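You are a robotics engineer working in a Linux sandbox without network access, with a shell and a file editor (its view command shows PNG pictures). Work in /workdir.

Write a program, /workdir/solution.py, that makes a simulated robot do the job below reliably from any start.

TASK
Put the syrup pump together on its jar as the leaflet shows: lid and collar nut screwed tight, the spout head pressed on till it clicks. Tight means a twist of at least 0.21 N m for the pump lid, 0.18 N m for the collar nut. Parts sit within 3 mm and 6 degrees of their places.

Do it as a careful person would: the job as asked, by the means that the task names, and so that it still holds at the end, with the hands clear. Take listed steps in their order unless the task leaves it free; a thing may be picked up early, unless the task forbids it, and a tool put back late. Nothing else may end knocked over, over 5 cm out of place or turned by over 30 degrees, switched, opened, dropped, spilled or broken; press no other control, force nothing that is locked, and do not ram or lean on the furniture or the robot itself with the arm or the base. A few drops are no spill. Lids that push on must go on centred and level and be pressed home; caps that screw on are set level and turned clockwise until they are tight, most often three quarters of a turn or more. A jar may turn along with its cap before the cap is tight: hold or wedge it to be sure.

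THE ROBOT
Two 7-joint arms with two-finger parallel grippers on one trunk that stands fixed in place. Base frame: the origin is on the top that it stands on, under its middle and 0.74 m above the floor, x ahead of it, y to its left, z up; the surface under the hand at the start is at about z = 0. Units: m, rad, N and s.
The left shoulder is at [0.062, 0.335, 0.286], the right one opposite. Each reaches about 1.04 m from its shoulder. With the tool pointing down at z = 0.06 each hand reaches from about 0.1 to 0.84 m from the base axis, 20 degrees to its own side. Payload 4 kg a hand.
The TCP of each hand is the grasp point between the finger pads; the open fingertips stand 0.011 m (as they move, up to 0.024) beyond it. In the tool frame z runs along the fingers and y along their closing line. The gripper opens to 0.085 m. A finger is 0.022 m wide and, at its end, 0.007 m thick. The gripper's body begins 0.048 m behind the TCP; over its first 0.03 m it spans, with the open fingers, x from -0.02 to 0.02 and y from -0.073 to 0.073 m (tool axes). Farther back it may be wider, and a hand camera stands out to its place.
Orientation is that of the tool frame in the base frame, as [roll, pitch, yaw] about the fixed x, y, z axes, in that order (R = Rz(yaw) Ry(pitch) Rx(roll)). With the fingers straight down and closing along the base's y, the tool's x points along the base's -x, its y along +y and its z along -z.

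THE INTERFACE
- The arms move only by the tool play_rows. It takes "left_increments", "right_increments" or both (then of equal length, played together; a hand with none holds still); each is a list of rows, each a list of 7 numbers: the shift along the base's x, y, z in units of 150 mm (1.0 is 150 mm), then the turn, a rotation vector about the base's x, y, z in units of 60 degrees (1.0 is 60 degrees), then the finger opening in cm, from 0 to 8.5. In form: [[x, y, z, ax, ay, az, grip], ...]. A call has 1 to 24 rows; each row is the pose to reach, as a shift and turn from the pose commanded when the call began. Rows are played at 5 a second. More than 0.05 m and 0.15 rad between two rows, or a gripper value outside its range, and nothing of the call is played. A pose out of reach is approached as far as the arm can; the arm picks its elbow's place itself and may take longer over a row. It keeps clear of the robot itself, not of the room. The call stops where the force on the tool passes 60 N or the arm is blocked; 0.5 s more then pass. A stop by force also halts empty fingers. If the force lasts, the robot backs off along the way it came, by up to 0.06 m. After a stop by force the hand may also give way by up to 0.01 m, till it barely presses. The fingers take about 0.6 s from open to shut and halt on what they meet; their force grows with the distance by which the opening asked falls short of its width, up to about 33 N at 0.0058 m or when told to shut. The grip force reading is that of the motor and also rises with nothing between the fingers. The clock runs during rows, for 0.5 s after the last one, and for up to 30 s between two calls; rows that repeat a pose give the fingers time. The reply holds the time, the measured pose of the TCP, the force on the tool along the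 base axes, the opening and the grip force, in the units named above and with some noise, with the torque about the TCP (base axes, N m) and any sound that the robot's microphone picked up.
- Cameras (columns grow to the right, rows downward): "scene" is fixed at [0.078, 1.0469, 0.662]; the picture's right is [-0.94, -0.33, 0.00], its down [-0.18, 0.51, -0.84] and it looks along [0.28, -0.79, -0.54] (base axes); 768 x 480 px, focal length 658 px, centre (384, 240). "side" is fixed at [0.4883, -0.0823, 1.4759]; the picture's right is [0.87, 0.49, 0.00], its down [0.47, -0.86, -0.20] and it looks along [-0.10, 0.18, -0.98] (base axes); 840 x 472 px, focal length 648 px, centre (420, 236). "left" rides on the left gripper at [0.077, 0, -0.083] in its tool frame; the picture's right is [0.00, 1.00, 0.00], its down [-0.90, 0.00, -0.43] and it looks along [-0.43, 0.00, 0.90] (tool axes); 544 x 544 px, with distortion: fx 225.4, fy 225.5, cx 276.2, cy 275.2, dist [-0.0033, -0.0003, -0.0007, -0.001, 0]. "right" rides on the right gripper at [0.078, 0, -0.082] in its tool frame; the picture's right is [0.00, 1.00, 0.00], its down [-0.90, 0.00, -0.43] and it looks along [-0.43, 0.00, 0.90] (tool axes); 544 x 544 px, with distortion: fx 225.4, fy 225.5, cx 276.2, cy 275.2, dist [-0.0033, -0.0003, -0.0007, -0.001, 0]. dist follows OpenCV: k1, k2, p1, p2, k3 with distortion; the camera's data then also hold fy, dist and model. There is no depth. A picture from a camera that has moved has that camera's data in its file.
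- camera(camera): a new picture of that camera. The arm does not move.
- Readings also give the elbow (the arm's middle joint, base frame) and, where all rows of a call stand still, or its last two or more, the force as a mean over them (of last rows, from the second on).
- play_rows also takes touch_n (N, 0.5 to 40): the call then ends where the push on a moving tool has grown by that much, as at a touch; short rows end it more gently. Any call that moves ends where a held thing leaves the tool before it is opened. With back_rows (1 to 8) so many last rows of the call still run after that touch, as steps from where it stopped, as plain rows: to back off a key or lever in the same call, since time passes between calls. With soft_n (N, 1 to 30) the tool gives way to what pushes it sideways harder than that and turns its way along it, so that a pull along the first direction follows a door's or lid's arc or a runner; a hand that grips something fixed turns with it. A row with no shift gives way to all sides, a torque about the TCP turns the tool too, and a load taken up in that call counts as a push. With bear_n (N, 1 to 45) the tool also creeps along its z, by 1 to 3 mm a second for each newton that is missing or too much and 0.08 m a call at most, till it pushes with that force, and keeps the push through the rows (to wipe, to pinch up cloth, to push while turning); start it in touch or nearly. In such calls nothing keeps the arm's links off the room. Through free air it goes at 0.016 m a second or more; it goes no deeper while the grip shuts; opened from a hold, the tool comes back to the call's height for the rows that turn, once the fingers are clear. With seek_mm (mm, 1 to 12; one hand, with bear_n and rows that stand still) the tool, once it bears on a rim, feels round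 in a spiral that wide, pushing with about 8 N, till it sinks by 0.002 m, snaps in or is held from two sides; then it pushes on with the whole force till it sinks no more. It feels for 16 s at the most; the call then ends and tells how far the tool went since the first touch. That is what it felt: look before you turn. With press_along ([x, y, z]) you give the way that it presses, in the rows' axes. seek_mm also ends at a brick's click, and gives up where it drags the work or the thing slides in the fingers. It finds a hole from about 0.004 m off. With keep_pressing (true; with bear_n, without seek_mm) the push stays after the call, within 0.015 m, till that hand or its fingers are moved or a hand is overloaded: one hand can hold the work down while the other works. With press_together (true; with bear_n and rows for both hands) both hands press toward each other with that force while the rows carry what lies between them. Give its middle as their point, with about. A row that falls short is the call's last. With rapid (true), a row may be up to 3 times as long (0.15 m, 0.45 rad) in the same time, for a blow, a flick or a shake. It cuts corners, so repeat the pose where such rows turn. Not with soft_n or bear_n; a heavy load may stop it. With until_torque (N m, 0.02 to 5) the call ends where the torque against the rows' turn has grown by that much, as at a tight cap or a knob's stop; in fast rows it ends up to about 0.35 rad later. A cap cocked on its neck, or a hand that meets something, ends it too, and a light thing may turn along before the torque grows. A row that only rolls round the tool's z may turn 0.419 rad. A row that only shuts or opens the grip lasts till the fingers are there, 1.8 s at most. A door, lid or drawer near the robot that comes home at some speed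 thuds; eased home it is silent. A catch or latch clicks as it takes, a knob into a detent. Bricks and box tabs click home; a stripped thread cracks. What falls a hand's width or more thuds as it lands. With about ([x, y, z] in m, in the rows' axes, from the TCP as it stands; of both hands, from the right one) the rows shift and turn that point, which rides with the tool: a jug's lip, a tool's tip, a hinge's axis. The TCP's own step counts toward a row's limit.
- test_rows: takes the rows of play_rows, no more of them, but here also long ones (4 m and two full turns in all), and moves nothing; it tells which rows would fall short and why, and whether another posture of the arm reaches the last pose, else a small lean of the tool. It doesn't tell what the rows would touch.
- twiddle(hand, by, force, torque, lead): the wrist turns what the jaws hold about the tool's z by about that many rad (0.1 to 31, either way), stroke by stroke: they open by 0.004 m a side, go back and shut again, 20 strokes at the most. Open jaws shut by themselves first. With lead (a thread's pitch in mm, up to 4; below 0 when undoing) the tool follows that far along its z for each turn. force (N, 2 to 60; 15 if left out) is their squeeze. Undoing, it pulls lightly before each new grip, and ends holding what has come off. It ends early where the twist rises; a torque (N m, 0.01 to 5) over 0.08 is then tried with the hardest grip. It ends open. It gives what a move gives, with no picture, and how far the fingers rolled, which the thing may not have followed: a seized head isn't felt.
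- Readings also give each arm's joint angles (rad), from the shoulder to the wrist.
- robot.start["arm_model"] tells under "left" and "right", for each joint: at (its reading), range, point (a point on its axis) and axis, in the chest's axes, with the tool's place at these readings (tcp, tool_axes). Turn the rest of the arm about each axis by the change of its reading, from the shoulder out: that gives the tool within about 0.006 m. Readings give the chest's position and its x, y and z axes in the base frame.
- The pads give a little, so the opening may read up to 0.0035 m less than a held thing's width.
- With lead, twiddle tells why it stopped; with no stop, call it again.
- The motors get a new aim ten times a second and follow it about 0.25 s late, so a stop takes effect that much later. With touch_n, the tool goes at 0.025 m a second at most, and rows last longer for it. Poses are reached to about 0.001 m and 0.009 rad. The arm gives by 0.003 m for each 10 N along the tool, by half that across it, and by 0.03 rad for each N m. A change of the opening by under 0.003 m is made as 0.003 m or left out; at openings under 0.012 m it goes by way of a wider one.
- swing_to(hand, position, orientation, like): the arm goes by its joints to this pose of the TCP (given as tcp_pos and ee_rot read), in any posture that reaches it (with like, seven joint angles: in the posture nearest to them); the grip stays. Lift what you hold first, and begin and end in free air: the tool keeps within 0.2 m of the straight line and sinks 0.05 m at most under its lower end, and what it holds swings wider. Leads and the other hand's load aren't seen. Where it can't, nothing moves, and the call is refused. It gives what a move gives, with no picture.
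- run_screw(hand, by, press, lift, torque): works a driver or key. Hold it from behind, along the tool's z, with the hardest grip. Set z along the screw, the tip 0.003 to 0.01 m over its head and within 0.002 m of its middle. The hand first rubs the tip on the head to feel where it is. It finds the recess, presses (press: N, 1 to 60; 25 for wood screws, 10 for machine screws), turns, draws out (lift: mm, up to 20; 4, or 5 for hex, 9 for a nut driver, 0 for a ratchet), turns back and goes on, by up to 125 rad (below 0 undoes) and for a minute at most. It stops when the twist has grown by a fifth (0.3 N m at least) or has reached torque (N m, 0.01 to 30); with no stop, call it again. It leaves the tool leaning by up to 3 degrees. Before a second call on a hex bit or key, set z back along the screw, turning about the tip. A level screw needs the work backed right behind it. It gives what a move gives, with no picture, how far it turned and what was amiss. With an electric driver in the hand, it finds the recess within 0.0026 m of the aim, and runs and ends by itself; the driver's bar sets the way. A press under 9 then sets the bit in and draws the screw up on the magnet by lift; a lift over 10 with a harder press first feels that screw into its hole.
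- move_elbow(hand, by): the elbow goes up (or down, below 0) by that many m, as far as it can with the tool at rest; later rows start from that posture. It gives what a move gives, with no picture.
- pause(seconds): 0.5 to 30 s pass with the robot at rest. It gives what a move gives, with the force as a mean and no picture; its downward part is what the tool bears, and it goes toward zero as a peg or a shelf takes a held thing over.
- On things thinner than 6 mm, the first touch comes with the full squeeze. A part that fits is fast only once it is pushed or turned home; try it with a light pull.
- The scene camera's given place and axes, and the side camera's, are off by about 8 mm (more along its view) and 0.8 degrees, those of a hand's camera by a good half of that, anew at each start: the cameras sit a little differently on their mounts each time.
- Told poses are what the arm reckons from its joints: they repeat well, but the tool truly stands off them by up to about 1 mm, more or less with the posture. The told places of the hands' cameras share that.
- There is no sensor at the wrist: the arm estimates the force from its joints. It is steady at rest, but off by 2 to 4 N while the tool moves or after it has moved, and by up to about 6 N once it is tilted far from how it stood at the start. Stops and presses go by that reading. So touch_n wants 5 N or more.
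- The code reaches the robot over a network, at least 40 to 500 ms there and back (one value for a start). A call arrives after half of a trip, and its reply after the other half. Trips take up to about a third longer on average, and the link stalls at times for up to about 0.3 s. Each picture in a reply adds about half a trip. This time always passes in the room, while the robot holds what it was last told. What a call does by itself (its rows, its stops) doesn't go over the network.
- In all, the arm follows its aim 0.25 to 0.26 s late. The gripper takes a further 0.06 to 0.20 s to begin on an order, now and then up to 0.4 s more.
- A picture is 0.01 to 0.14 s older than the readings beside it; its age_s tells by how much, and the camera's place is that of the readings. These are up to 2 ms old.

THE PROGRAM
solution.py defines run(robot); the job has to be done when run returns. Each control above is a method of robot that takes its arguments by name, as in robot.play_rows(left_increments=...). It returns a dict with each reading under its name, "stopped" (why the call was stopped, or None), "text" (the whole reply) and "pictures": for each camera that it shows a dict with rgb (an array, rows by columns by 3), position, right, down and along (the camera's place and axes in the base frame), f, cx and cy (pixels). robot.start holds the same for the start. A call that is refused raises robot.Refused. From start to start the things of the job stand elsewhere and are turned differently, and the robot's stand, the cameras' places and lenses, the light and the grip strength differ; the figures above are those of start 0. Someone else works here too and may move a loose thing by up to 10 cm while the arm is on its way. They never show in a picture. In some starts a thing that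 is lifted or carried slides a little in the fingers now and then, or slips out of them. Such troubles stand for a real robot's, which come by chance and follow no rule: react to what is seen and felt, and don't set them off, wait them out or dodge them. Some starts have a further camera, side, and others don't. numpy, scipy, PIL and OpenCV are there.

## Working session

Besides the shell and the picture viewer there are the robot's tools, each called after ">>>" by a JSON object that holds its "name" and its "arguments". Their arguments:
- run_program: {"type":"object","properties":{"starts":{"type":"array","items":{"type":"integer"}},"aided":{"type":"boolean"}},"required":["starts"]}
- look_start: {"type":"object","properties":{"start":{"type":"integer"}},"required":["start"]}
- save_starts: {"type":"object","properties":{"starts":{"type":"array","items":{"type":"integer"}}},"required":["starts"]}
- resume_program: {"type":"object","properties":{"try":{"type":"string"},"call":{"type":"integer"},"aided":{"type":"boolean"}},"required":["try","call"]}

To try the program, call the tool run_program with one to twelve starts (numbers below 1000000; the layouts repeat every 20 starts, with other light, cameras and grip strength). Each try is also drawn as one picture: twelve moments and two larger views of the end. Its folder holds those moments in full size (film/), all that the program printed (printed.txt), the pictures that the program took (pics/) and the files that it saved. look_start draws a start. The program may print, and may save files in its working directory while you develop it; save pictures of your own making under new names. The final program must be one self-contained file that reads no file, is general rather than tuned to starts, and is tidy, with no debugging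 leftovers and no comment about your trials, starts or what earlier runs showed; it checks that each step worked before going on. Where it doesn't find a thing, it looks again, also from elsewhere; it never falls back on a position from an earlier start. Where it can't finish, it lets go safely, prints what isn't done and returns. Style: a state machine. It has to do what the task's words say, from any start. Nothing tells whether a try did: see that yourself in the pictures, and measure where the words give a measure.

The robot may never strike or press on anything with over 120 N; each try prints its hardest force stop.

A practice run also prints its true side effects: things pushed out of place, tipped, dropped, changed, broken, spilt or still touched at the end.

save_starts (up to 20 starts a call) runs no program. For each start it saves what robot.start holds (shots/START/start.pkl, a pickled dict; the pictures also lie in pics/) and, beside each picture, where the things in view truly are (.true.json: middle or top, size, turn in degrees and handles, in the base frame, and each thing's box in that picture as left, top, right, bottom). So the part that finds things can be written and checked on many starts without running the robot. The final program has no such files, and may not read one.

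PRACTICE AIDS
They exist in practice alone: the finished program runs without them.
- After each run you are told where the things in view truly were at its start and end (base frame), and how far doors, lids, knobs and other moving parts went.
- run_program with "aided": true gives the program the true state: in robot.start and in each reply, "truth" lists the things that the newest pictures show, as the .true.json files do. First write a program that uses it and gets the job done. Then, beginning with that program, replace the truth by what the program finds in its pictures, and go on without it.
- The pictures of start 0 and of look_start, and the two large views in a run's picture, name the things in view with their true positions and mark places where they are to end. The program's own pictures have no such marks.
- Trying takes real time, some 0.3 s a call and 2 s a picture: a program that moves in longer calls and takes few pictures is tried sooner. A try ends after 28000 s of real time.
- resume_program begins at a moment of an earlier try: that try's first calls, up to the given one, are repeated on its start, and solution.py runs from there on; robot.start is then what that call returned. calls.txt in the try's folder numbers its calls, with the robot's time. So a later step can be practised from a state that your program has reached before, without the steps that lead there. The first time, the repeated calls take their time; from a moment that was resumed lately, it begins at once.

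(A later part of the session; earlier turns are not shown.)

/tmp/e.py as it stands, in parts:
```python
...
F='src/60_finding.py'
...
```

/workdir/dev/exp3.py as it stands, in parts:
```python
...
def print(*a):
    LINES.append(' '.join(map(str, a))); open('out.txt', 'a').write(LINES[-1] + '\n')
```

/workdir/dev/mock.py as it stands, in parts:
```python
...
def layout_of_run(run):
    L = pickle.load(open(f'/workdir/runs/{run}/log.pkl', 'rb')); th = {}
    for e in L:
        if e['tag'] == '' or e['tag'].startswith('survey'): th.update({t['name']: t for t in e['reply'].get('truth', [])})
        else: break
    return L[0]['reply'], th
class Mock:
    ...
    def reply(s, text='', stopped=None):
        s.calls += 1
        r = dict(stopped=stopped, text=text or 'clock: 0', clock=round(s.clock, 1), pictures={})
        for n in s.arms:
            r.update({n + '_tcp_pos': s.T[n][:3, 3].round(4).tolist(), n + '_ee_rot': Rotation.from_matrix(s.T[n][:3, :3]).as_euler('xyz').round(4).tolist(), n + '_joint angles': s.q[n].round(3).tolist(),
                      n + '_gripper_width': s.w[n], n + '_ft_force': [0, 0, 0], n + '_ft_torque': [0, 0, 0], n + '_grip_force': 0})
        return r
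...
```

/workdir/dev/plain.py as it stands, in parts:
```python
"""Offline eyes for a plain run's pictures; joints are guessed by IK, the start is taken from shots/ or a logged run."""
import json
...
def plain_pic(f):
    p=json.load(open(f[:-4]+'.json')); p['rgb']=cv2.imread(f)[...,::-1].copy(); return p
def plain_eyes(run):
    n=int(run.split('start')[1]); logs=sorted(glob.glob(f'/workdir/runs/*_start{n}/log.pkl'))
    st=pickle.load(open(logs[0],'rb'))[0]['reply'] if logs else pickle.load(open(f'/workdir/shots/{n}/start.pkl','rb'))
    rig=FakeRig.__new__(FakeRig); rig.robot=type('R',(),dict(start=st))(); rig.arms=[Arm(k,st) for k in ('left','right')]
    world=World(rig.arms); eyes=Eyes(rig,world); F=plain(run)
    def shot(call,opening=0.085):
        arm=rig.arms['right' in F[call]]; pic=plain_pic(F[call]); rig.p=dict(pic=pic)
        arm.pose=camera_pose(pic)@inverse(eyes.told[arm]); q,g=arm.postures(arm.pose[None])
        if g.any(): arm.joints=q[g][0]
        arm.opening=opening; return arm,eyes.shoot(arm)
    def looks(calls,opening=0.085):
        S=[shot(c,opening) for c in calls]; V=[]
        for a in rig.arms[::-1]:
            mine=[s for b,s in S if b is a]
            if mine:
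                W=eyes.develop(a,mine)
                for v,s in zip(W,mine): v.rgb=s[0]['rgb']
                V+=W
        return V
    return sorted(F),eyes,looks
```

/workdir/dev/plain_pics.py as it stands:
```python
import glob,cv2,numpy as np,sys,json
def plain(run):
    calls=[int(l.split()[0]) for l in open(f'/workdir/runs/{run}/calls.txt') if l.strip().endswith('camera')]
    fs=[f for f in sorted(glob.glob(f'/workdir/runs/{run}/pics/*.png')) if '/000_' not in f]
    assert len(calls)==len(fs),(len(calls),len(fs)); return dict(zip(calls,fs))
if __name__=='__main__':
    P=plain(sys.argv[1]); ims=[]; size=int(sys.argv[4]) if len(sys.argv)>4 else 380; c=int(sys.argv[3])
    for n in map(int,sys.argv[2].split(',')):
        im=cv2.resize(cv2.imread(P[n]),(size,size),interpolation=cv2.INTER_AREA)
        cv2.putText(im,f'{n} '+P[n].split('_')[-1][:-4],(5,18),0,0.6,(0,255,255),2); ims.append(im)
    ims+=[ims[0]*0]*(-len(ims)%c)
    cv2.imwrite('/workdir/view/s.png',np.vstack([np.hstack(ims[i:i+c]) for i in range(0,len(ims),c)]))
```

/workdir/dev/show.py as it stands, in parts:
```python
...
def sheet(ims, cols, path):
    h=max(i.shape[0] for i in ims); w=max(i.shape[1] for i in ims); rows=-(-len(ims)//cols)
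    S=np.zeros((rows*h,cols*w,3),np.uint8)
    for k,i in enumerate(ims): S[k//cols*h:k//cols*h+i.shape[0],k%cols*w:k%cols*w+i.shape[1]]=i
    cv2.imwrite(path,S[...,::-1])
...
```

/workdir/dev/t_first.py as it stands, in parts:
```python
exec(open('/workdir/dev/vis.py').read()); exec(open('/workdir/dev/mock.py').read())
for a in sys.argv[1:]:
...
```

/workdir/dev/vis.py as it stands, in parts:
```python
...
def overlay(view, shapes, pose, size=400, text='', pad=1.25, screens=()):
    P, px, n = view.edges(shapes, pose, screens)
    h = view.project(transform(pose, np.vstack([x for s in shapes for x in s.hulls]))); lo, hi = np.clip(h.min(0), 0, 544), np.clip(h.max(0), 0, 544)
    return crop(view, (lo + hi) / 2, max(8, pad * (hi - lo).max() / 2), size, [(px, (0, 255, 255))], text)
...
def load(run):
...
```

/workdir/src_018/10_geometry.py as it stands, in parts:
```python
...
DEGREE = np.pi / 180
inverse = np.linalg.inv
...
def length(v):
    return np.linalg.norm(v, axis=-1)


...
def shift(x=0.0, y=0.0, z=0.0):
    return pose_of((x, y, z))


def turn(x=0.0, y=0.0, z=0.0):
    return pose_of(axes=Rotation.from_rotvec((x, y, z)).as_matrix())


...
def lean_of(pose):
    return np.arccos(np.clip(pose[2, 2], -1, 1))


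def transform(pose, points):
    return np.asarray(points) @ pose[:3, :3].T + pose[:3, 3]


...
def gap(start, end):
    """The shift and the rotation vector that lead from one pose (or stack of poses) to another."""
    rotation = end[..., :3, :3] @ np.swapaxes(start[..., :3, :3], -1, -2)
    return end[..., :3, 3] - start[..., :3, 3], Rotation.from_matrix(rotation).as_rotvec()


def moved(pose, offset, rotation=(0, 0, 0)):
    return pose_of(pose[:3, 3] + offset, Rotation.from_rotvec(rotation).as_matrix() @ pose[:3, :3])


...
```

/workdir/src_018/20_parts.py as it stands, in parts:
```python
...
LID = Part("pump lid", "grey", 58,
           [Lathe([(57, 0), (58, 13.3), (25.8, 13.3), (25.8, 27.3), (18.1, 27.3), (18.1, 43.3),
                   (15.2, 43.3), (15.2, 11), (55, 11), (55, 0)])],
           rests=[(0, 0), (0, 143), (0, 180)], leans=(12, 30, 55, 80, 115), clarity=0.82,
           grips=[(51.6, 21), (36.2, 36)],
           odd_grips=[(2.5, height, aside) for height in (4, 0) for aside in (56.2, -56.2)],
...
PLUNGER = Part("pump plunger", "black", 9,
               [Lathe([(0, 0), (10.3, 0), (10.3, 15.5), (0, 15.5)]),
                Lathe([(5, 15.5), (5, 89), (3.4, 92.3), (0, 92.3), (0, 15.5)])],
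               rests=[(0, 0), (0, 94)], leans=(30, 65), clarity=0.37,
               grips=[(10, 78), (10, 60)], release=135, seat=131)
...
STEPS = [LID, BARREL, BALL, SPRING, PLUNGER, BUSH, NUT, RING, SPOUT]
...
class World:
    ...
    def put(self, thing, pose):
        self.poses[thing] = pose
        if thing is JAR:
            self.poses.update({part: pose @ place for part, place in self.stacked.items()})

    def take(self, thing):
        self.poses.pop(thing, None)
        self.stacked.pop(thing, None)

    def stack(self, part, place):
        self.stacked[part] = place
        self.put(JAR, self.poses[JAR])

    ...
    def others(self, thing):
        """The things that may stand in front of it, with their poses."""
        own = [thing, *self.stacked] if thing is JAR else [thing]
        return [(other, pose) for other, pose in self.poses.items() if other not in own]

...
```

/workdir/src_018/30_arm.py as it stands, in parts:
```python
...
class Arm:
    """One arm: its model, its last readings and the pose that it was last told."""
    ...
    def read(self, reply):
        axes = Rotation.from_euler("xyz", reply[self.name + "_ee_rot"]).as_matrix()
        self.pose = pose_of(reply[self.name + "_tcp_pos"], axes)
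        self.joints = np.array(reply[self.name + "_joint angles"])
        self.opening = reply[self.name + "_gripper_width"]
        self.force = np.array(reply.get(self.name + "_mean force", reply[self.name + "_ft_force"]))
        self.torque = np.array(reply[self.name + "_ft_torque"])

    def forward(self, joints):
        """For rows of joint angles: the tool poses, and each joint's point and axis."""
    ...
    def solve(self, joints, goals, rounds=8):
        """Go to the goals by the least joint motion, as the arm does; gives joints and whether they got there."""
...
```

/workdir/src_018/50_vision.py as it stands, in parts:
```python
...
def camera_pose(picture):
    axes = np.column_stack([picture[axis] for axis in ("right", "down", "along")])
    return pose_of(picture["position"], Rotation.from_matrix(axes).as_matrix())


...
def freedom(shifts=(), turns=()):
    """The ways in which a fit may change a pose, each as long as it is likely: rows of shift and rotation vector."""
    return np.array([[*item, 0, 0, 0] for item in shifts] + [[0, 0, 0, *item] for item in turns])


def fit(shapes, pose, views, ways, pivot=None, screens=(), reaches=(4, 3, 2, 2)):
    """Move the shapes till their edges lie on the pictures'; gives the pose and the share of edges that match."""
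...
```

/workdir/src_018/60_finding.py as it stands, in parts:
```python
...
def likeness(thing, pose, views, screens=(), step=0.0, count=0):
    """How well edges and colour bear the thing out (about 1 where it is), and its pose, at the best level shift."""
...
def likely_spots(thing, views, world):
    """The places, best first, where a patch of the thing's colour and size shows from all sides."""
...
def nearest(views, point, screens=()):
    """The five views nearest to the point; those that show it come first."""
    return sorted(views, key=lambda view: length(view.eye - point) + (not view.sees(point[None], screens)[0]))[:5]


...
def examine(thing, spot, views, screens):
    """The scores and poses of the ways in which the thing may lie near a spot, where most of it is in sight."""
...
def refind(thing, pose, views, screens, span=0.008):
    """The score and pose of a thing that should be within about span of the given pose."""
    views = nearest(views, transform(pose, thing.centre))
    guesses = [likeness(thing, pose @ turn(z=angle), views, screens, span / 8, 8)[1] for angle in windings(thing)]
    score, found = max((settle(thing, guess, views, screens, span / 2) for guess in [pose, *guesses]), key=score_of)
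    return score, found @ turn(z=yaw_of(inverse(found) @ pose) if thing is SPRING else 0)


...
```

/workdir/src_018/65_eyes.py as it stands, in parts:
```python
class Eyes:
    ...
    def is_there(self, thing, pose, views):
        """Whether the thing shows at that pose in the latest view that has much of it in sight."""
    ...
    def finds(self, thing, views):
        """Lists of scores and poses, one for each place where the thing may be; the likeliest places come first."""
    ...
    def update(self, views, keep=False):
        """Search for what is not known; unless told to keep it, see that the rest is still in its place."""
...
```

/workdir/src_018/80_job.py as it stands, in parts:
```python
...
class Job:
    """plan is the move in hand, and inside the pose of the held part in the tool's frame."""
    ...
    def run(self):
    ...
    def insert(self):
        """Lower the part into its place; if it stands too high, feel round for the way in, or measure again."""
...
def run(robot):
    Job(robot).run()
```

```bash
cd /workdir && export OMP_NUM_THREADS=1 && cat > dev/replay.py <<'E'
"""Replay a plain run offline: the kinematic mock moves, and the run's own pictures are handed out in turn."""
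exec(open('/workdir/dev/vis.py').read()); exec(open('/workdir/dev/plain.py').read()); exec(open('/workdir/dev/mock.py').read())
class Stop(Exception): pass
def replay_job(run,last):
    n=int(run.split('start')[1]); logged=sorted(glob.glob(f'/workdir/runs/*_start{n}/log.pkl'))[0].split('/')[3]
    m=Mock(*layout_of_run(logged)); job=Job(m); m.job=job; F=plain(run); todo=sorted(F); m.log=[]
    def camera(camera):
        c=todo.pop(0); r=m.reply(); assert camera in F[c],(camera,F[c]); r['pictures']={camera:plain_pic(F[c])}
        tool=camera_pose(r['pictures'][camera])@inverse(job.eyes.told[job.rig.arms[camera=='right']])
        print('  picture',c,'mock call',m.calls,'off',[round(float(length(v)),4) for v in gap(tool,m.T[camera])]); return r
    m.camera=camera; rows=m.play_rows
    def play_rows(**kw):
        q=dict(m.q); r=rows(**kw); m.log.append((m.calls,kw,q,dict(m.q)))
        if m.calls>=last: raise Stop
        return r
    m.play_rows=play_rows
    return m,job
E
cat > /tmp/t.py <<'E'
exec(open('/workdir/dev/replay.py').read())
m,job=replay_job('018_start143',37)
try: job.run()
except Stop: pass
a=job.rig.arms[1]
for n,kw,q0,q1 in m.log[-9:]: print(n,list(kw),len(list(kw.values())[0]),q1['right'],a.forward(q1['right'][None])[1][0,3])
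pickle.dump(m.log,open('/tmp/log143.pkl','wb'))
n,kw,q0,q1=[e for e in m.log if e[0]==36][0]; q=q0['right']; T0=a.forward(q[None])[0][0]
for i,r in enumerate(np.array(kw['right_increments'])):
    T=moved(T0,r[:3]*0.15,r[3:6]*np.pi/3); p=q; q=a.solve(q[None],T[None],6)[0][0]; print(i+1,T[:3,3]*1000,Rotation.from_matrix(T[:3,:3]).as_euler('xyz'),q,np.abs(q-p).max().round(2),a.forward(q[None])[1][0,3]*1000)
E
python3 /tmp/t.py
```

```text
  picture 3 mock call 3 off [0.0004, 0.0026]
  picture 6 mock call 6 off [0.0003, 0.004]
  picture 9 mock call 9 off [0.0011, 0.0071]
  picture 12 mock call 12 off [0.0011, 0.0047]
  picture 15 mock call 15 off [0.0003, 0.0031]
  picture 18 mock call 18 off [0.0008, 0.0055]
  picture 21 mock call 21 off [0.0011, 0.0066]
  picture 24 mock call 24 off [0.0012, 0.0015]
  picture 28 mock call 28 off [0.0034, 0.0488]
  picture 31 mock call 31 off [0.0014, 0.0487]
27 ['right_increments'] 1 [ 0.02  0.88 -0.61  1.39  0.6   0.78 -0.21] [ 0.38 -0.33  0.56]
29 ['right_increments'] 2 [ 0.01  0.99 -0.6   1.26  0.62  0.8  -0.14] [ 0.41 -0.33  0.52]
30 ['right_increments'] 1 [ 0.01  0.99 -0.6   1.26  0.62  0.8  -0.14] [ 0.41 -0.33  0.52]
32 ['right_increments'] 1 [ 0.02  1.   -0.6   1.26  0.62  0.8  -0.14] [ 0.41 -0.33  0.52]
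33 ['right_increments', 'touch_n'] 6 [ 0.04  1.05 -0.58  1.24  0.64  0.76 -0.15] [ 0.42 -0.32  0.5 ]
34 ['right_increments'] 2 [ 0.04  1.05 -0.58  1.24  0.64  0.76 -0.15] [ 0.42 -0.32  0.5 ]
35 ['right_increments'] 1 [ 0.03  1.03 -0.6   1.23  0.62  0.8  -0.13] [ 0.42 -0.33  0.51]
36 ['right_increments'] 21 [-0.42  0.74 -1.14  1.72  0.69  0.92  0.14] [ 0.31 -0.45  0.6 ]
37 ['right_increments'] 1 [-0.42  0.74 -1.14  1.72  0.69  0.92  0.14] [ 0.31 -0.45  0.6 ]
1 [ 696.09 -104.55  100.19] [-3.14 -0.26  0.57] [ 0.02  0.97 -0.63  1.19  0.59  0.88 -0.11] 0.09 [ 405.7  -329.63  526.06]
2 [ 696.09 -104.55  144.43] [-3.14 -0.26  0.57] [ 0.02  0.92 -0.66  1.14  0.56  0.98 -0.08] 0.09 [ 393.59 -331.59  542.62]
3 [ 696.09 -104.55  188.68] [-3.14 -0.26  0.57] [ 0.02  0.88 -0.68  1.08  0.54  1.08 -0.06] 0.1 [ 382.71 -331.36  556.17]
4 [ 706.95 -109.38  215.75] [ 3.1  -0.29  0.56] [ 0.03  0.85 -0.66  1.04  0.55  1.11 -0.07] 0.04 [ 374.69 -325.97  565.44]
5 [ 735.32 -121.12  218.13] [ 2.99 -0.36  0.55] [ 0.07  0.83 -0.59  1.07  0.64  1.01 -0.15] 0.1 [ 369.08 -314.78  571.23]
6 [ 763.19 -129.73  227.23] [ 2.88 -0.44  0.57] [ 0.11  0.81 -0.52  1.11  0.73  0.9  -0.24] 0.11 [ 362.52 -303.54  577.36]
7 [ 789.51 -134.02  241.76] [ 2.77 -0.53  0.61] [ 0.15  0.79 -0.44  1.15  0.83  0.79 -0.34] 0.12 [ 355.27 -291.78  583.41]
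8 [ 812.41 -131.65  261.23] [ 2.65 -0.62  0.69] [ 0.19  0.77 -0.35  1.2   0.95  0.66 -0.44] 0.13 [ 346.86 -279.75  589.77]
9 [ 829.43 -120.97  283.13] [ 2.54 -0.71  0.81] [ 0.24  0.74 -0.26  1.24  1.07  0.52 -0.56] 0.14 [ 337.09 -267.38  596.45]
10 [ 837.11 -102.98  302.13] [ 2.43 -0.77  0.96] [ 0.29  0.72 -0.16  1.29  1.21  0.37 -0.69] 0.14 [ 326.53 -255.56  603.  ]
11 [834.31 -80.88 313.96] [ 2.36 -0.8   1.11] [ 0.34  0.7  -0.07  1.35  1.34  0.23 -0.81] 0.14 [ 315.46 -244.8   609.33]
12 [821.66 -58.94 316.56] [ 2.34 -0.81  1.23] [ 0.39  0.67  0.03  1.4   1.47  0.08 -0.94] 0.15 [ 303.86 -234.55  615.36]
13 [799.21 -40.48 309.25] [ 2.37 -0.8   1.31] [ 0.31  0.65 -0.11  1.44  1.51  0.05 -0.87] 0.14 [ 304.96 -258.62  620.61]
14 [774.14 -30.78 296.37] [ 2.44 -0.77  1.34] [ 0.12  0.67 -0.42  1.47  1.31  0.13 -0.5 ] 0.36 [ 317.83 -305.71  617.7 ]
15 [737.78 -28.98 274.86] [ 2.56 -0.73  1.34] [-0.07  0.72 -0.73  1.52  1.17  0.27 -0.22] 0.31 [ 332.29 -356.6   605.81]
16 [700.38 -36.84 252.68] [ 2.68 -0.67  1.3 ] [-0.18  0.75 -0.9   1.56  1.06  0.4  -0.05] 0.18 [ 338.34 -388.71  596.22]
17 [663.83 -51.83 232.85] [ 2.8  -0.61  1.26] [-0.25  0.77 -1.    1.59  0.96  0.51  0.05] 0.12 [ 338.45 -409.93  591.37]
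18 [627.89 -71.1  215.78] [ 2.9  -0.53  1.2 ] [-0.3   0.78 -1.07  1.63  0.89  0.62  0.1 ] 0.11 [ 335.11 -425.03  590.08]
19 [592.46 -93.86 202.29] [ 3.   -0.45  1.15] [-0.34  0.77 -1.11  1.66  0.81  0.72  0.13] 0.1 [ 328.91 -436.18  591.95]
20 [ 557.31 -118.67  192.01] [ 3.07 -0.36  1.1 ] [-0.38  0.76 -1.13  1.69  0.75  0.82  0.14] 0.1 [ 321.02 -444.69  595.68]
21 [ 522.35 -144.85  185.06] [-3.14 -0.26  1.05] [-0.42  0.74 -1.14  1.72  0.69  0.92  0.14] 0.09 [ 311.77 -451.2   600.82]
```

```bash
cd /workdir && export OMP_NUM_THREADS=1 && cat > dev/t_ik3.py <<'E'
exec(open('/workdir/dev/vis.py').read())
out=[]
for d in sorted(x for a in sys.argv[1:] for x in glob.glob(f'/workdir/runs/{a}*/log.pkl')):
    L=pickle.load(open(d,'rb')); A={n:Arm(n,L[0]['reply']) for n in ('left','right')}; last=L[0]['reply']
    for e in L[1:]:
        r=e['reply']
        if e['call']=='play_rows' and len(e['args'])==1 and not r['stopped']:
            k,rows=list(e['args'].items())[0]; n=k.split('_')[0]; a=A[n]
            if len(rows)>3:
                q=np.array(last[n+'_joint angles']); T0=a.forward(q[None])[0][0]; Q=[q]
                for row in np.array(rows):
                    q=a.solve(q[None],moved(T0,row[:3]*0.15,row[3:6]*np.pi/3)[None],5)[0][0]; Q.append(q)
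                Q=np.array(Q); real=np.array(r[n+'_joint angles'])
                out.append((length(np.diff(a.forward(np.array([q,real]))[1][:,3],axis=0))[0],np.abs(Q[:,5]).min(),np.abs(np.diff(Q,axis=0)).max(),Q[0,5]*Q[-1,5]<0,d.split('/')[3],e['n'],e['tag']))
        if 'clock' in r: last=r
    del L
E=np.array([o[:4] for o in out],float)
for lo,hi in ((0,.05),(.05,.1),(.1,.15),(.15,.2),(.2,.3),(.3,.4),(.4,.6),(.6,9)):
    k=(E[:,1]>=lo)&(E[:,1]<hi)
    if k.any(): print(lo,hi,k.sum(),'flips',E[k,3].sum(),'elbow err mm median %.0f p90 %.0f max %.0f'%tuple(1000*np.percentile(E[k,0],(50,90,100))))
for o in sorted(out,reverse=True)[:15]: print('%.3f q6 %.2f step %.2f'%o[:3],o[3:])
E
python3 dev/t_ik3.py 014 015 016 020
```

```text
0 0.05 44 flips 32.0 elbow err mm median 7 p90 35 max 276
0.05 0.1 12 flips 5.0 elbow err mm median 5 p90 11 max 87
0.1 0.15 5 flips 0.0 elbow err mm median 2 p90 4 max 5
0.15 0.2 9 flips 0.0 elbow err mm median 3 p90 6 max 11
0.2 0.3 16 flips 0.0 elbow err mm median 3 p90 6 max 7
0.3 0.4 19 flips 0.0 elbow err mm median 2 p90 5 max 8
0.4 0.6 113 flips 0.0 elbow err mm median 2 p90 5 max 29
0.6 9 3408 flips 0.0 elbow err mm median 1 p90 4 max 68
0.276 q6 0.02 step 0.42 (np.False_, '014_start82', 173, 'align pump plunger')
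0.233 q6 0.00 step 0.20 (np.True_, '016_start104', 403, 'approach portion ring')
0.087 q6 0.09 step 0.20 (np.False_, '015_start88', 233, 'approach guide bush')
0.068 q6 1.62 step 0.11 (np.False_, '015_start92', 224, 'approach pump plunger')
0.066 q6 1.75 step 0.15 (np.False_, '016_start108', 112, 'approach valve ball')
0.056 q6 0.05 step 0.29 (np.False_, '014_start82', 162, 'approach pump plunger')
0.049 q6 1.61 step 0.12 (np.False_, '015_start98', 453, 'finish spout head')
0.046 q6 0.60 step 0.14 (np.False_, '014_start78', 98, 'align pump barrel')
0.038 q6 0.01 step 0.15 (np.True_, '016_start101', 144, 'align pump barrel')
0.037 q6 1.00 step 0.15 (np.False_, '016_start105', 385, 'approach spout head')
0.036 q6 0.87 step 0.15 (np.False_, '015_start95', 368, 'approach spout head')
0.035 q6 0.01 step 0.26 (np.True_, '015_start93', 144, 'align pump barrel')
0.035 q6 0.01 step 0.31 (np.True_, '015_start92', 379, 'approach collar nut')
0.034 q6 1.03 step 0.15 (np.False_, '014_start77', 222, 'approach collar nut')
0.029 q6 1.31 step 0.13 (np.False_, '016_start108', 440, 'set_down spout head')
```

```bash
cd /workdir && export OMP_NUM_THREADS=1 && python3 - <<'E'
import sys; sys.path.insert(0,'dev')
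from plain_pics import plain
for r in ('018_start143','018_start131'):
    T={int(l.split()[0]):l.split()[1] for l in open(f'runs/{r}/calls.txt')}
    print(r,' '.join(f'{c}{f.split("_")[-1][0]}@{float(T[c]):.0f}' for c,f in plain(r).items()))
E
```

```text
018_start143 3r@2 6r@6 9r@11 12r@15 15l@18 18l@22 21l@26 24l@30 28r@60 31r@63 51r@108 54r@112 57r@116 60r@120 64l@130 68l@139 71l@143 74l@147 78l@176 81l@179 85r@190 89r@199 92r@204 95r@208 99l@216 103l@225 106l@229 109l@233 113r@260 117r@270 120r@274 123r@278 127l@286 130l@290 133l@295 136l@299 139l@324 142l@327 146r@338 150r@347 153r@352 156r@356 160l@364 164l@373 167l@378 170l@382 174r@412 178r@421 181r@426 184r@430 188l@438 192l@447 195l@451 198l@456 202l@482 205l@485
018_start131 5r@8 8r@12 11r@16 14r@20 17l@24 20l@28 23l@32 26l@36 30l@62 34r@72 38r@81 41r@85 44r@90 48l@98 52l@107 55l@111 58l@115 62l@133 65l@136 72l@145 79l@152 82l@157 85l@159 118l@235 122r@245 125r@248 133r@262 141r@274 145r@286 148r@288 155r@298 163r@305 167l@316 170l@319 177l@328 185l@336 189r@348 192r@350 203r@363 206r@368 209r@372 212r@376 217l@388 220l@392 223l@396 226l@400 230l@422 234l@434 237l@440 240l@446 243l@454 246l@456 250r@465 254r@474 257r@478 260r@482 264l@492 268l@501 271l@505 274l@509 277l@530 281r@538 285r@544 289l@551 292l@556 296r@564 300r@571 304l@580 307l@584 310l@597 315l@608 319r@624 322r@628 325r@632 328r@636 332l@645 336l@654 339l@659 342l@663 346r@688 350l@697 353l@702 357l@710 361r@718 364r@724 368l@733 371l@737
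```

```bash
cd /workdir && export OMP_NUM_THREADS=1 && cat > /tmp/t.py <<'E'
exec(open('/workdir/dev/vis.py').read()); exec(open('/workdir/dev/plain.py').read())
C,eyes,looks=plain_eyes('018_start143'); V=looks(C[:8]); eyes.update(V); W=eyes.world
V=looks([51,54,57,60,64,68,71,74]); eyes.update(V); T=W.poses[LID]; print(T[:3,3]*1000,lean_of(T)/DEGREE, eyes.refind(LID,V)[0])
ims=[overlay(v,LID.shapes,T,300) for v in nearest(V,T[:3,3])[:4]]
U=[]
for c in (78,81,139,142):
    v=looks([c],0.0125)[0]; U=[v] if c in(78,139) else U+[v]
    print(c,'otherwise',[ (round(s,2),round(lean_of(p)/DEGREE)) for s,p in examine(LID,np.r_[transform(T,LID.centre)[:2],0],[v],W.others(LID))])
    s,p=eyes.refind(LID,U); print(c,s,p[:3,3]*1000,lean_of(p)/DEGREE,eyes.is_there(LID,p,U),likeness(LID,p,[v],W.others(LID))[0], v.tool[:3,3], 180-lean_of(v.tool)/DEGREE)
    ims+=[overlay(v,LID.shapes,p,300,str(c)),cv2.resize(v.rgb,(300,300))]
sheet(ims,4,'/workdir/view/s.png')
E
python3 /tmp/t.py
```

```text
[1051.75   36.44   28.75] 28.58393610944642 0.5193659790078183
78 otherwise [(np.float64(0.29), 0), (np.float64(0.28), 143), (np.float64(0.35), 180), (np.float64(0.21), 17), (np.float64(0.53), 12), (np.float64(0.26), 28), (np.float64(0.26), 24), (np.float64(0.18), 32)]
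78 0.24285151722245943 [1044.19   31.28   27.72] 26.857214845163057 False 0.32413741995188855 [0.75 0.05 0.11] 60.03647728787291
81 otherwise [(np.float64(0.22), 180), (np.float64(0.21), 0), (np.float64(0.6), 9)]
81 0.2532427803807375 [1051.11   36.04   27.48] 27.936386907711906 False 0.3205438984515983 [0.74 0.01 0.08] 60.033812103304186
139 otherwise [(np.float64(0.29), 0), (np.float64(0.29), 143), (np.float64(0.28), 143), (np.float64(0.34), 180), (np.float64(0.2), 0), (np.float64(0.61), 12), (np.float64(0.34), 25), (np.float64(0.24), 28), (np.float64(0.2), 53)]
139 0.245233542329827 [1043.96   28.68   28.12] 26.914786836878662 False 0.32683040774878974 [0.75 0.05 0.11] 59.94336655006667
142 otherwise [(np.float64(0.28), 180), (np.float64(0.34), 14), (np.float64(0.59), 9)]
142 0.25047045797666073 [1044.26   28.8    28.01] 27.06010705958277 False 0.32135742065415485 [0.74 0.01 0.08] 59.925026432352865
```

View /workdir/view/s.png

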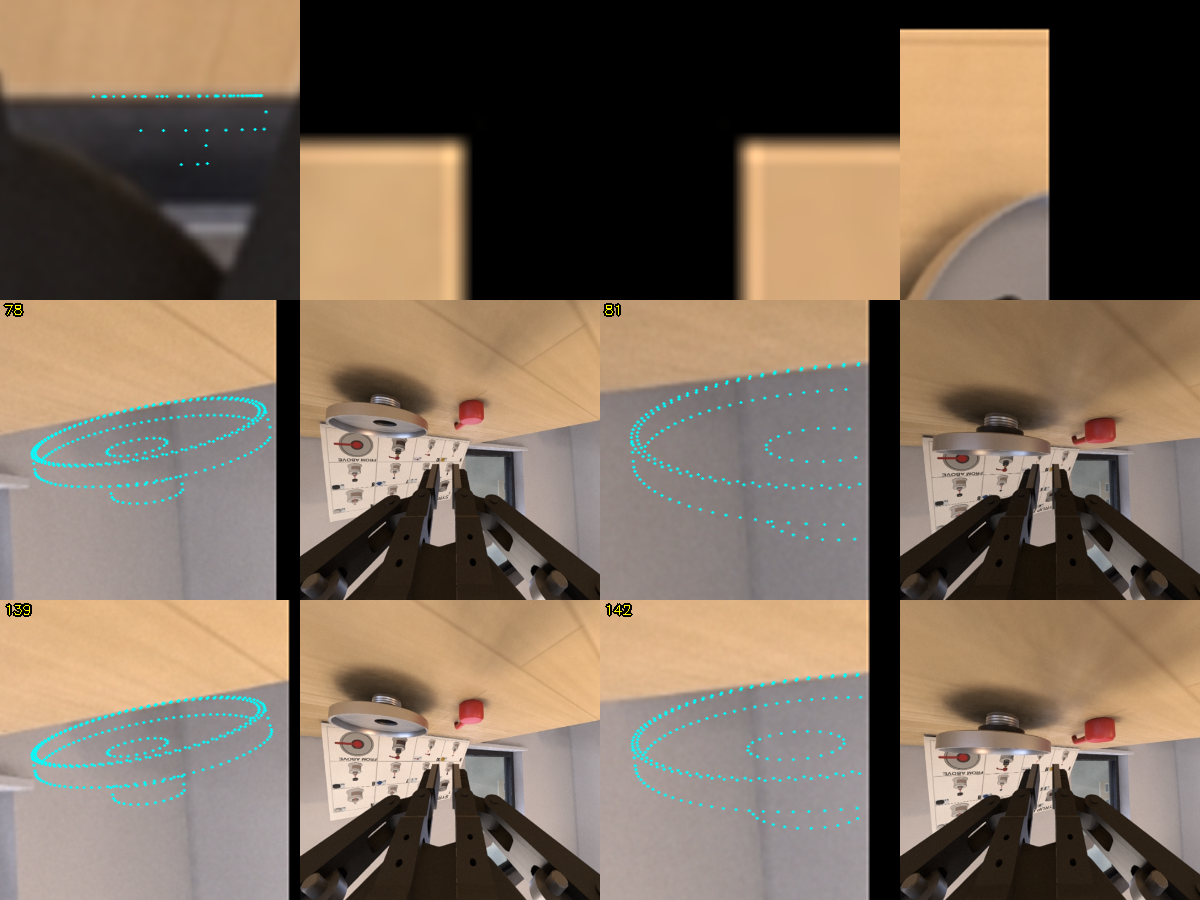

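```bash
cd /workdir && export OMP_NUM_THREADS=1 && cat > /tmp/t.py <<'E'
exec(open('/workdir/dev/vis.py').read()); exec(open('/workdir/dev/plain.py').read())
C,eyes,looks=plain_eyes('018_start143'); V=looks(C[:8]); eyes.update(V); W=eyes.world
ims=[]
for S in ([51,54,57,60,64,68,71,74],[85,89,92,95,99,103,106,109]):
    V=looks(S); W.take(LID); B=[]
    for L in eyes.finds(LID,V):
        print([(round(float(s),2),(p[:3,3]*1000).round().tolist(),round(lean_of(p)/DEGREE)) for s,p in sorted(L,key=score_of)[-2:]]); B+=L
    T=max([b for b in B if length(b[1][:2,3]-(0.66,-0.05))<0.1],key=score_of)[1]
    N=nearest(V,T[:3,3]); print([round(likeness(LID,T,[v],W.others(LID))[0],2) for v in N],[round(fit(LID.shapes,T,[v],freedom(0.0003*np.eye(3)),None,W.others(LID),(2,))[1],2) for v in N])
ims=[overlay(v,LID.shapes,T,300) for v in N[:4]]
W.put(LID,T)
for c in (78,81,139,142):
    v=looks([c],0.0125)[0]; U=[v] if c in(78,139) else U+[v]
    print(c,'otherwise',[ (round(float(s),2),round(lean_of(p)/DEGREE)) for s,p in examine(LID,np.r_[transform(T,LID.centre)[:2],0],[v],W.others(LID))])
    s,p=eyes.refind(LID,U); print(c,s,p[:3,3]*1000,lean_of(p)/DEGREE,eyes.is_there(LID,p,U),likeness(LID,p,[v],W.others(LID))[0], fit(LID.shapes,p,[v],freedom(0.0003*np.eye(3)),None,W.others(LID),(2,))[1])
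    ims+=[overlay(v,LID.shapes,p,300,str(c))]
sheet(ims,4,'/workdir/view/s.png')
E
python3 /tmp/t.py
```

```text
[(0.2, [491.0, -105.0, 113.0], 4)]
[(0.64, [710.0, -48.0, 27.0], 1), (0.9, [710.0, -48.0, 43.0], 180)]
[(0.38, [556.0, -337.0, 48.0], 57), (0.39, [611.0, -271.0, 56.0], 71)]
[]
[(-0.03, [1021.0, -168.0, -0.0], 0)]
[(0.19, [1051.0, 38.0, 29.0], 29), (0.85, [1052.0, 36.0, 29.0], 29)]
[np.float64(0.72), np.float64(0.66), np.float64(0.83), np.float64(0.96), np.float64(0.0)] [np.float64(0.42), np.float64(0.36), np.float64(0.4), np.float64(0.47), 0.0]
[(0.19, [491.0, -105.0, 112.0], 4)]
[(0.57, [714.0, -48.0, 19.0], 6), (0.91, [709.0, -48.0, 43.0], 180)]
[(0.4, [609.0, -272.0, 55.0], 71), (0.4, [572.0, -283.0, 55.0], 74)]
[]
[]
[(0.15, [1048.0, 20.0, 29.0], 30), (0.86, [1052.0, 36.0, 29.0], 29)]
[np.float64(0.85), np.float64(0.69), np.float64(0.95), np.float64(0.0), np.float64(0.0)] [np.float64(0.4), np.float64(0.38), np.float64(0.45), 0.0, 0.0]
78 otherwise [(0.37, 150), (0.38, 143), (0.36, 143), (0.61, 180), (0.53, 9), (0.49, 9), (0.42, 12), (0.46, 29), (0.29, 33), (0.24, 35), (0.27, 0)]
78 0.6101801109165792 [708.62 -52.34  43.7 ] 179.99861562926606 True 0.5283600180676249 0.3540966388859978
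81 otherwise [(0.33, 143), (0.25, 143), (0.37, 180), (0.26, 9), (0.31, 9), (0.42, 11), (0.26, 0), (0.15, 32), (0.16, 30), (0.29, 49), (0.24, 55), (0.24, 0), (0.19, 82), (0.28, 82), (0.15, 80), (0.32, 143), (0.24, 143), (0.23, 143)]
81 0.6476964510910805 [708.66 -50.81  44.45] 179.99904320767743 False 0.4216785449982279 0.4922805154054891
139 otherwise [(0.37, 143), (0.38, 148), (0.34, 143), (0.6, 180), (0.39, 18), (0.47, 10), (0.37, 14), (0.46, 30), (0.4, 29), (0.25, 30), (0.3, 53)]
139 0.5979193318248543 [708.68 -52.74  43.82] 179.9987604021061 True 0.5299409641545275 0.34616646551034014
142 otherwise [(0.34, 143), (0.22, 141), (0.32, 143), (0.4, 180), (0.22, 13), (0.23, 0), (0.29, 14), (0.22, 0), (0.27, 0), (0.18, 29), (0.29, 55), (0.22, 54), (0.23, 52), (0.32, 80), (0.2, 143), (0.25, 84), (0.22, 143), (0.33, 117), (0.33, 143)]
142 0.6447058454534115 [709.14 -51.37  44.64] 179.99898120116976 False 0.43334691013724386 0.4719672966388332
```

View /workdir/view/s.png

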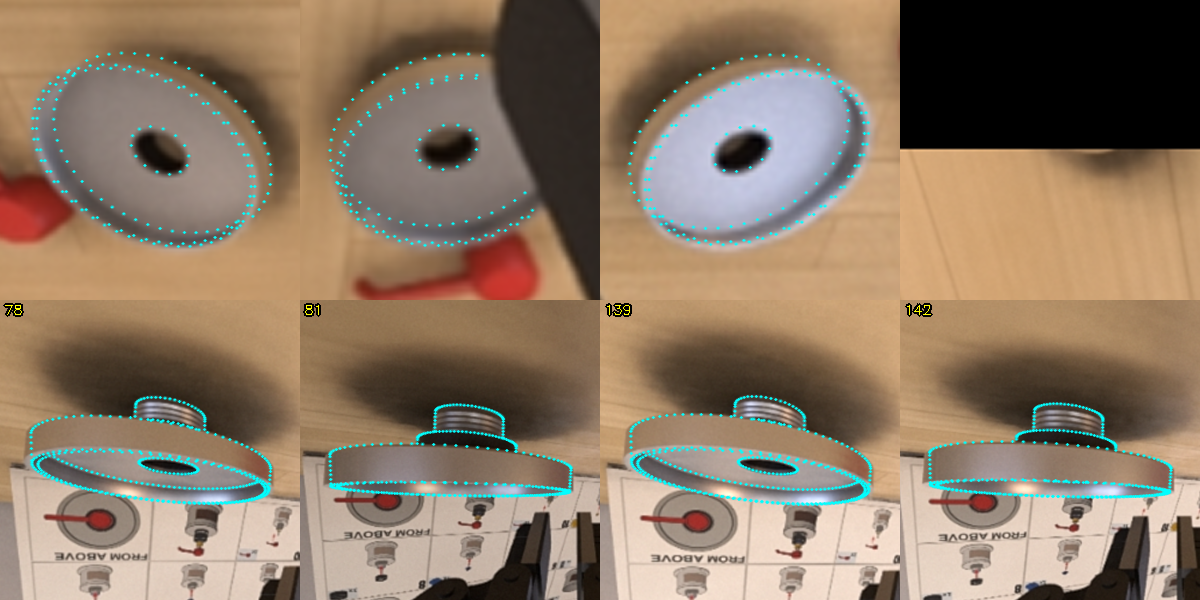

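```bash
cd /workdir && export OMP_NUM_THREADS=1 && cat > /tmp/t.py <<'E'
exec(open('/workdir/dev/vis.py').read()); exec(open('/workdir/dev/plain.py').read())
C,eyes,looks=plain_eyes('018_start131'); V=looks(C[:8]); eyes.update(V); W=eyes.world; print(W.top)
for p in STEPS[:4]: W.stack(p,shift(z=p.seat))
ims=[]
for S in ([203,206,209,212,217,220,223,226],[230,234,237,240,243,246],[250,254,257,260,264,268,271,274],[277,281,285,289,292,296,300,304,307,310]):
    V=looks(S); W.take(PLUNGER); B=[]; print(S,[v.tool[:3,3].round(2).tolist() for v in V])
    print('  spots',[s.round(3).tolist() for s in islice(likely_spots(PLUNGER,V,W),6)])
    for L in eyes.finds(PLUNGER,V):
        print('  ',[(round(float(s),2),(p[:3,3]*1000).round().tolist(),round(lean_of(p)/DEGREE)) for s,p in sorted(L,key=score_of)[-2:]]); B+=L
    s,T=max(examine(PLUNGER,np.array([0.513,-0.5,0]),V,W.others(PLUNGER)),key=score_of,default=(0,None)); print('  true',s,T is not None and transform(T,PLUNGER.centre))
    if T is not None: ims+=[overlay(v,PLUNGER.shapes,T,240,str(S[0]),2) for v in nearest(V,T[:3,3])[:3]]
    T=max(B,key=score_of)[1]; ims+=[overlay(v,PLUNGER.shapes,T,240,'best',2) for v in nearest(V,T[:3,3])[:2]]
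sheet(ims,5,'/workdir/view/s.png')
E
python3 /tmp/t.py
```

```text
[[-0.09 -0.54]
 [ 0.79  0.71]]
[203, 206, 209, 212, 217, 220, 223, 226] [[0.36, -0.22, 0.36], [0.33, -0.2, 0.36], [0.38, -0.24, 0.36], [0.3, -0.2, 0.36], [0.36, 0.22, 0.36], [0.33, 0.2, 0.36], [0.38, 0.24, 0.36], [0.3, 0.2, 0.36]]
  spots [[0.33, 0.09, 0.118], [0.501, -0.523, 0.0], [0.467, 0.692, 0.0], [0.272, 0.089, 0.0], [0.345, 0.692, 0.0], [0.349, 0.062, 0.118]]
   [(0.21, [462.0, -239.0, 8.0], 0)]
   [(0.13, [340.0, 76.0, 130.0], 1)]
   []
   []
   []
   [(0.36, [272.0, 103.0, -0.0], 0), (0.37, [271.0, 99.0, -0.0], 0)]
   []
  true 0.3253005984132552 [ 0.5  -0.51  0.01]
[230, 234, 237, 240, 243, 246] [[0.32, 0.09, 0.25], [0.35, 0.18, 0.26], [0.34, 0.13, 0.28], [0.34, 0.12, 0.28], [0.38, 0.06, 0.25], [0.39, 0.05, 0.21]]
  spots [[0.325, 0.09, 0.118], [0.423, 0.689, 0.0], [0.323, 0.686, 0.0], [0.36, 0.686, 0.0], [-0.067, 0.132, 0.0], [0.76, 0.042, 0.0]]
   [(0.39, [462.0, -237.0, 8.0], 0)]
   [(0.07, [340.0, 76.0, 131.0], 1)]
   [(0.25, [322.0, 91.0, 118.0], 0), (0.26, [338.0, 99.0, 118.0], 0)]
   []
   []
   [(0.31, [356.0, 678.0, 10.0], 67), (0.48, [346.0, 677.0, 9.0], 64)]
   []
  true 0.5497515399497388 [ 0.5  -0.51  0.01]
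[250, 254, 257, 260, 264, 268, 271, 274] [[0.36, -0.22, 0.36], [0.33, -0.2, 0.36], [0.38, -0.24, 0.36], [0.3, -0.2, 0.36], [0.36, 0.22, 0.36], [0.33, 0.2, 0.36], [0.38, 0.24, 0.36], [0.3, 0.2, 0.36]]
  spots [[0.33, 0.09, 0.118], [0.5, -0.522, 0.0], [0.465, 0.693, 0.0], [0.768, 0.244, 0.0], [0.361, 0.693, 0.0], [0.349, 0.062, 0.118]]
   [(0.17, [464.0, -239.0, 8.0], 0)]
   [(0.1, [340.0, 76.0, 130.0], 0)]
   []
   []
   []
   []
   []
  true 0.3274915810123852 [ 0.5  -0.52  0.01]
[277, 281, 285, 289, 292, 296, 300, 304, 307, 310] [[0.17, -0.36, 0.37], [0.17, -0.09, 0.31], [0.44, -0.36, 0.31], [0.44, -0.09, 0.31], [0.33, 0.08, 0.25], [0.17, 0.18, 0.31], [0.17, 0.45, 0.31], [0.44, 0.18, 0.31], [0.43, 0.45, 0.31], [0.58, 0.67, 0.21]]
  spots [[0.54, 0.644, 0.0], [0.324, 0.066, 0.118], [0.611, 0.643, 0.0], [0.359, 0.066, 0.118], [0.769, 0.538, 0.0], [0.693, 0.45, 0.0]]
   [(0.28, [464.0, -239.0, 8.0], 0)]
   [(0.07, [340.0, 76.0, 131.0], 0)]
   [(0.64, [526.0, 642.0, 5.0], 28), (0.67, [527.0, 645.0, 11.0], 94)]
   []
   [(0.53, [602.0, 651.0, 10.0], 67), (0.53, [603.0, 651.0, 10.0], 67)]
   []
   []
  true 0.36337486739682084 [ 0.51 -0.5   0.01]
```

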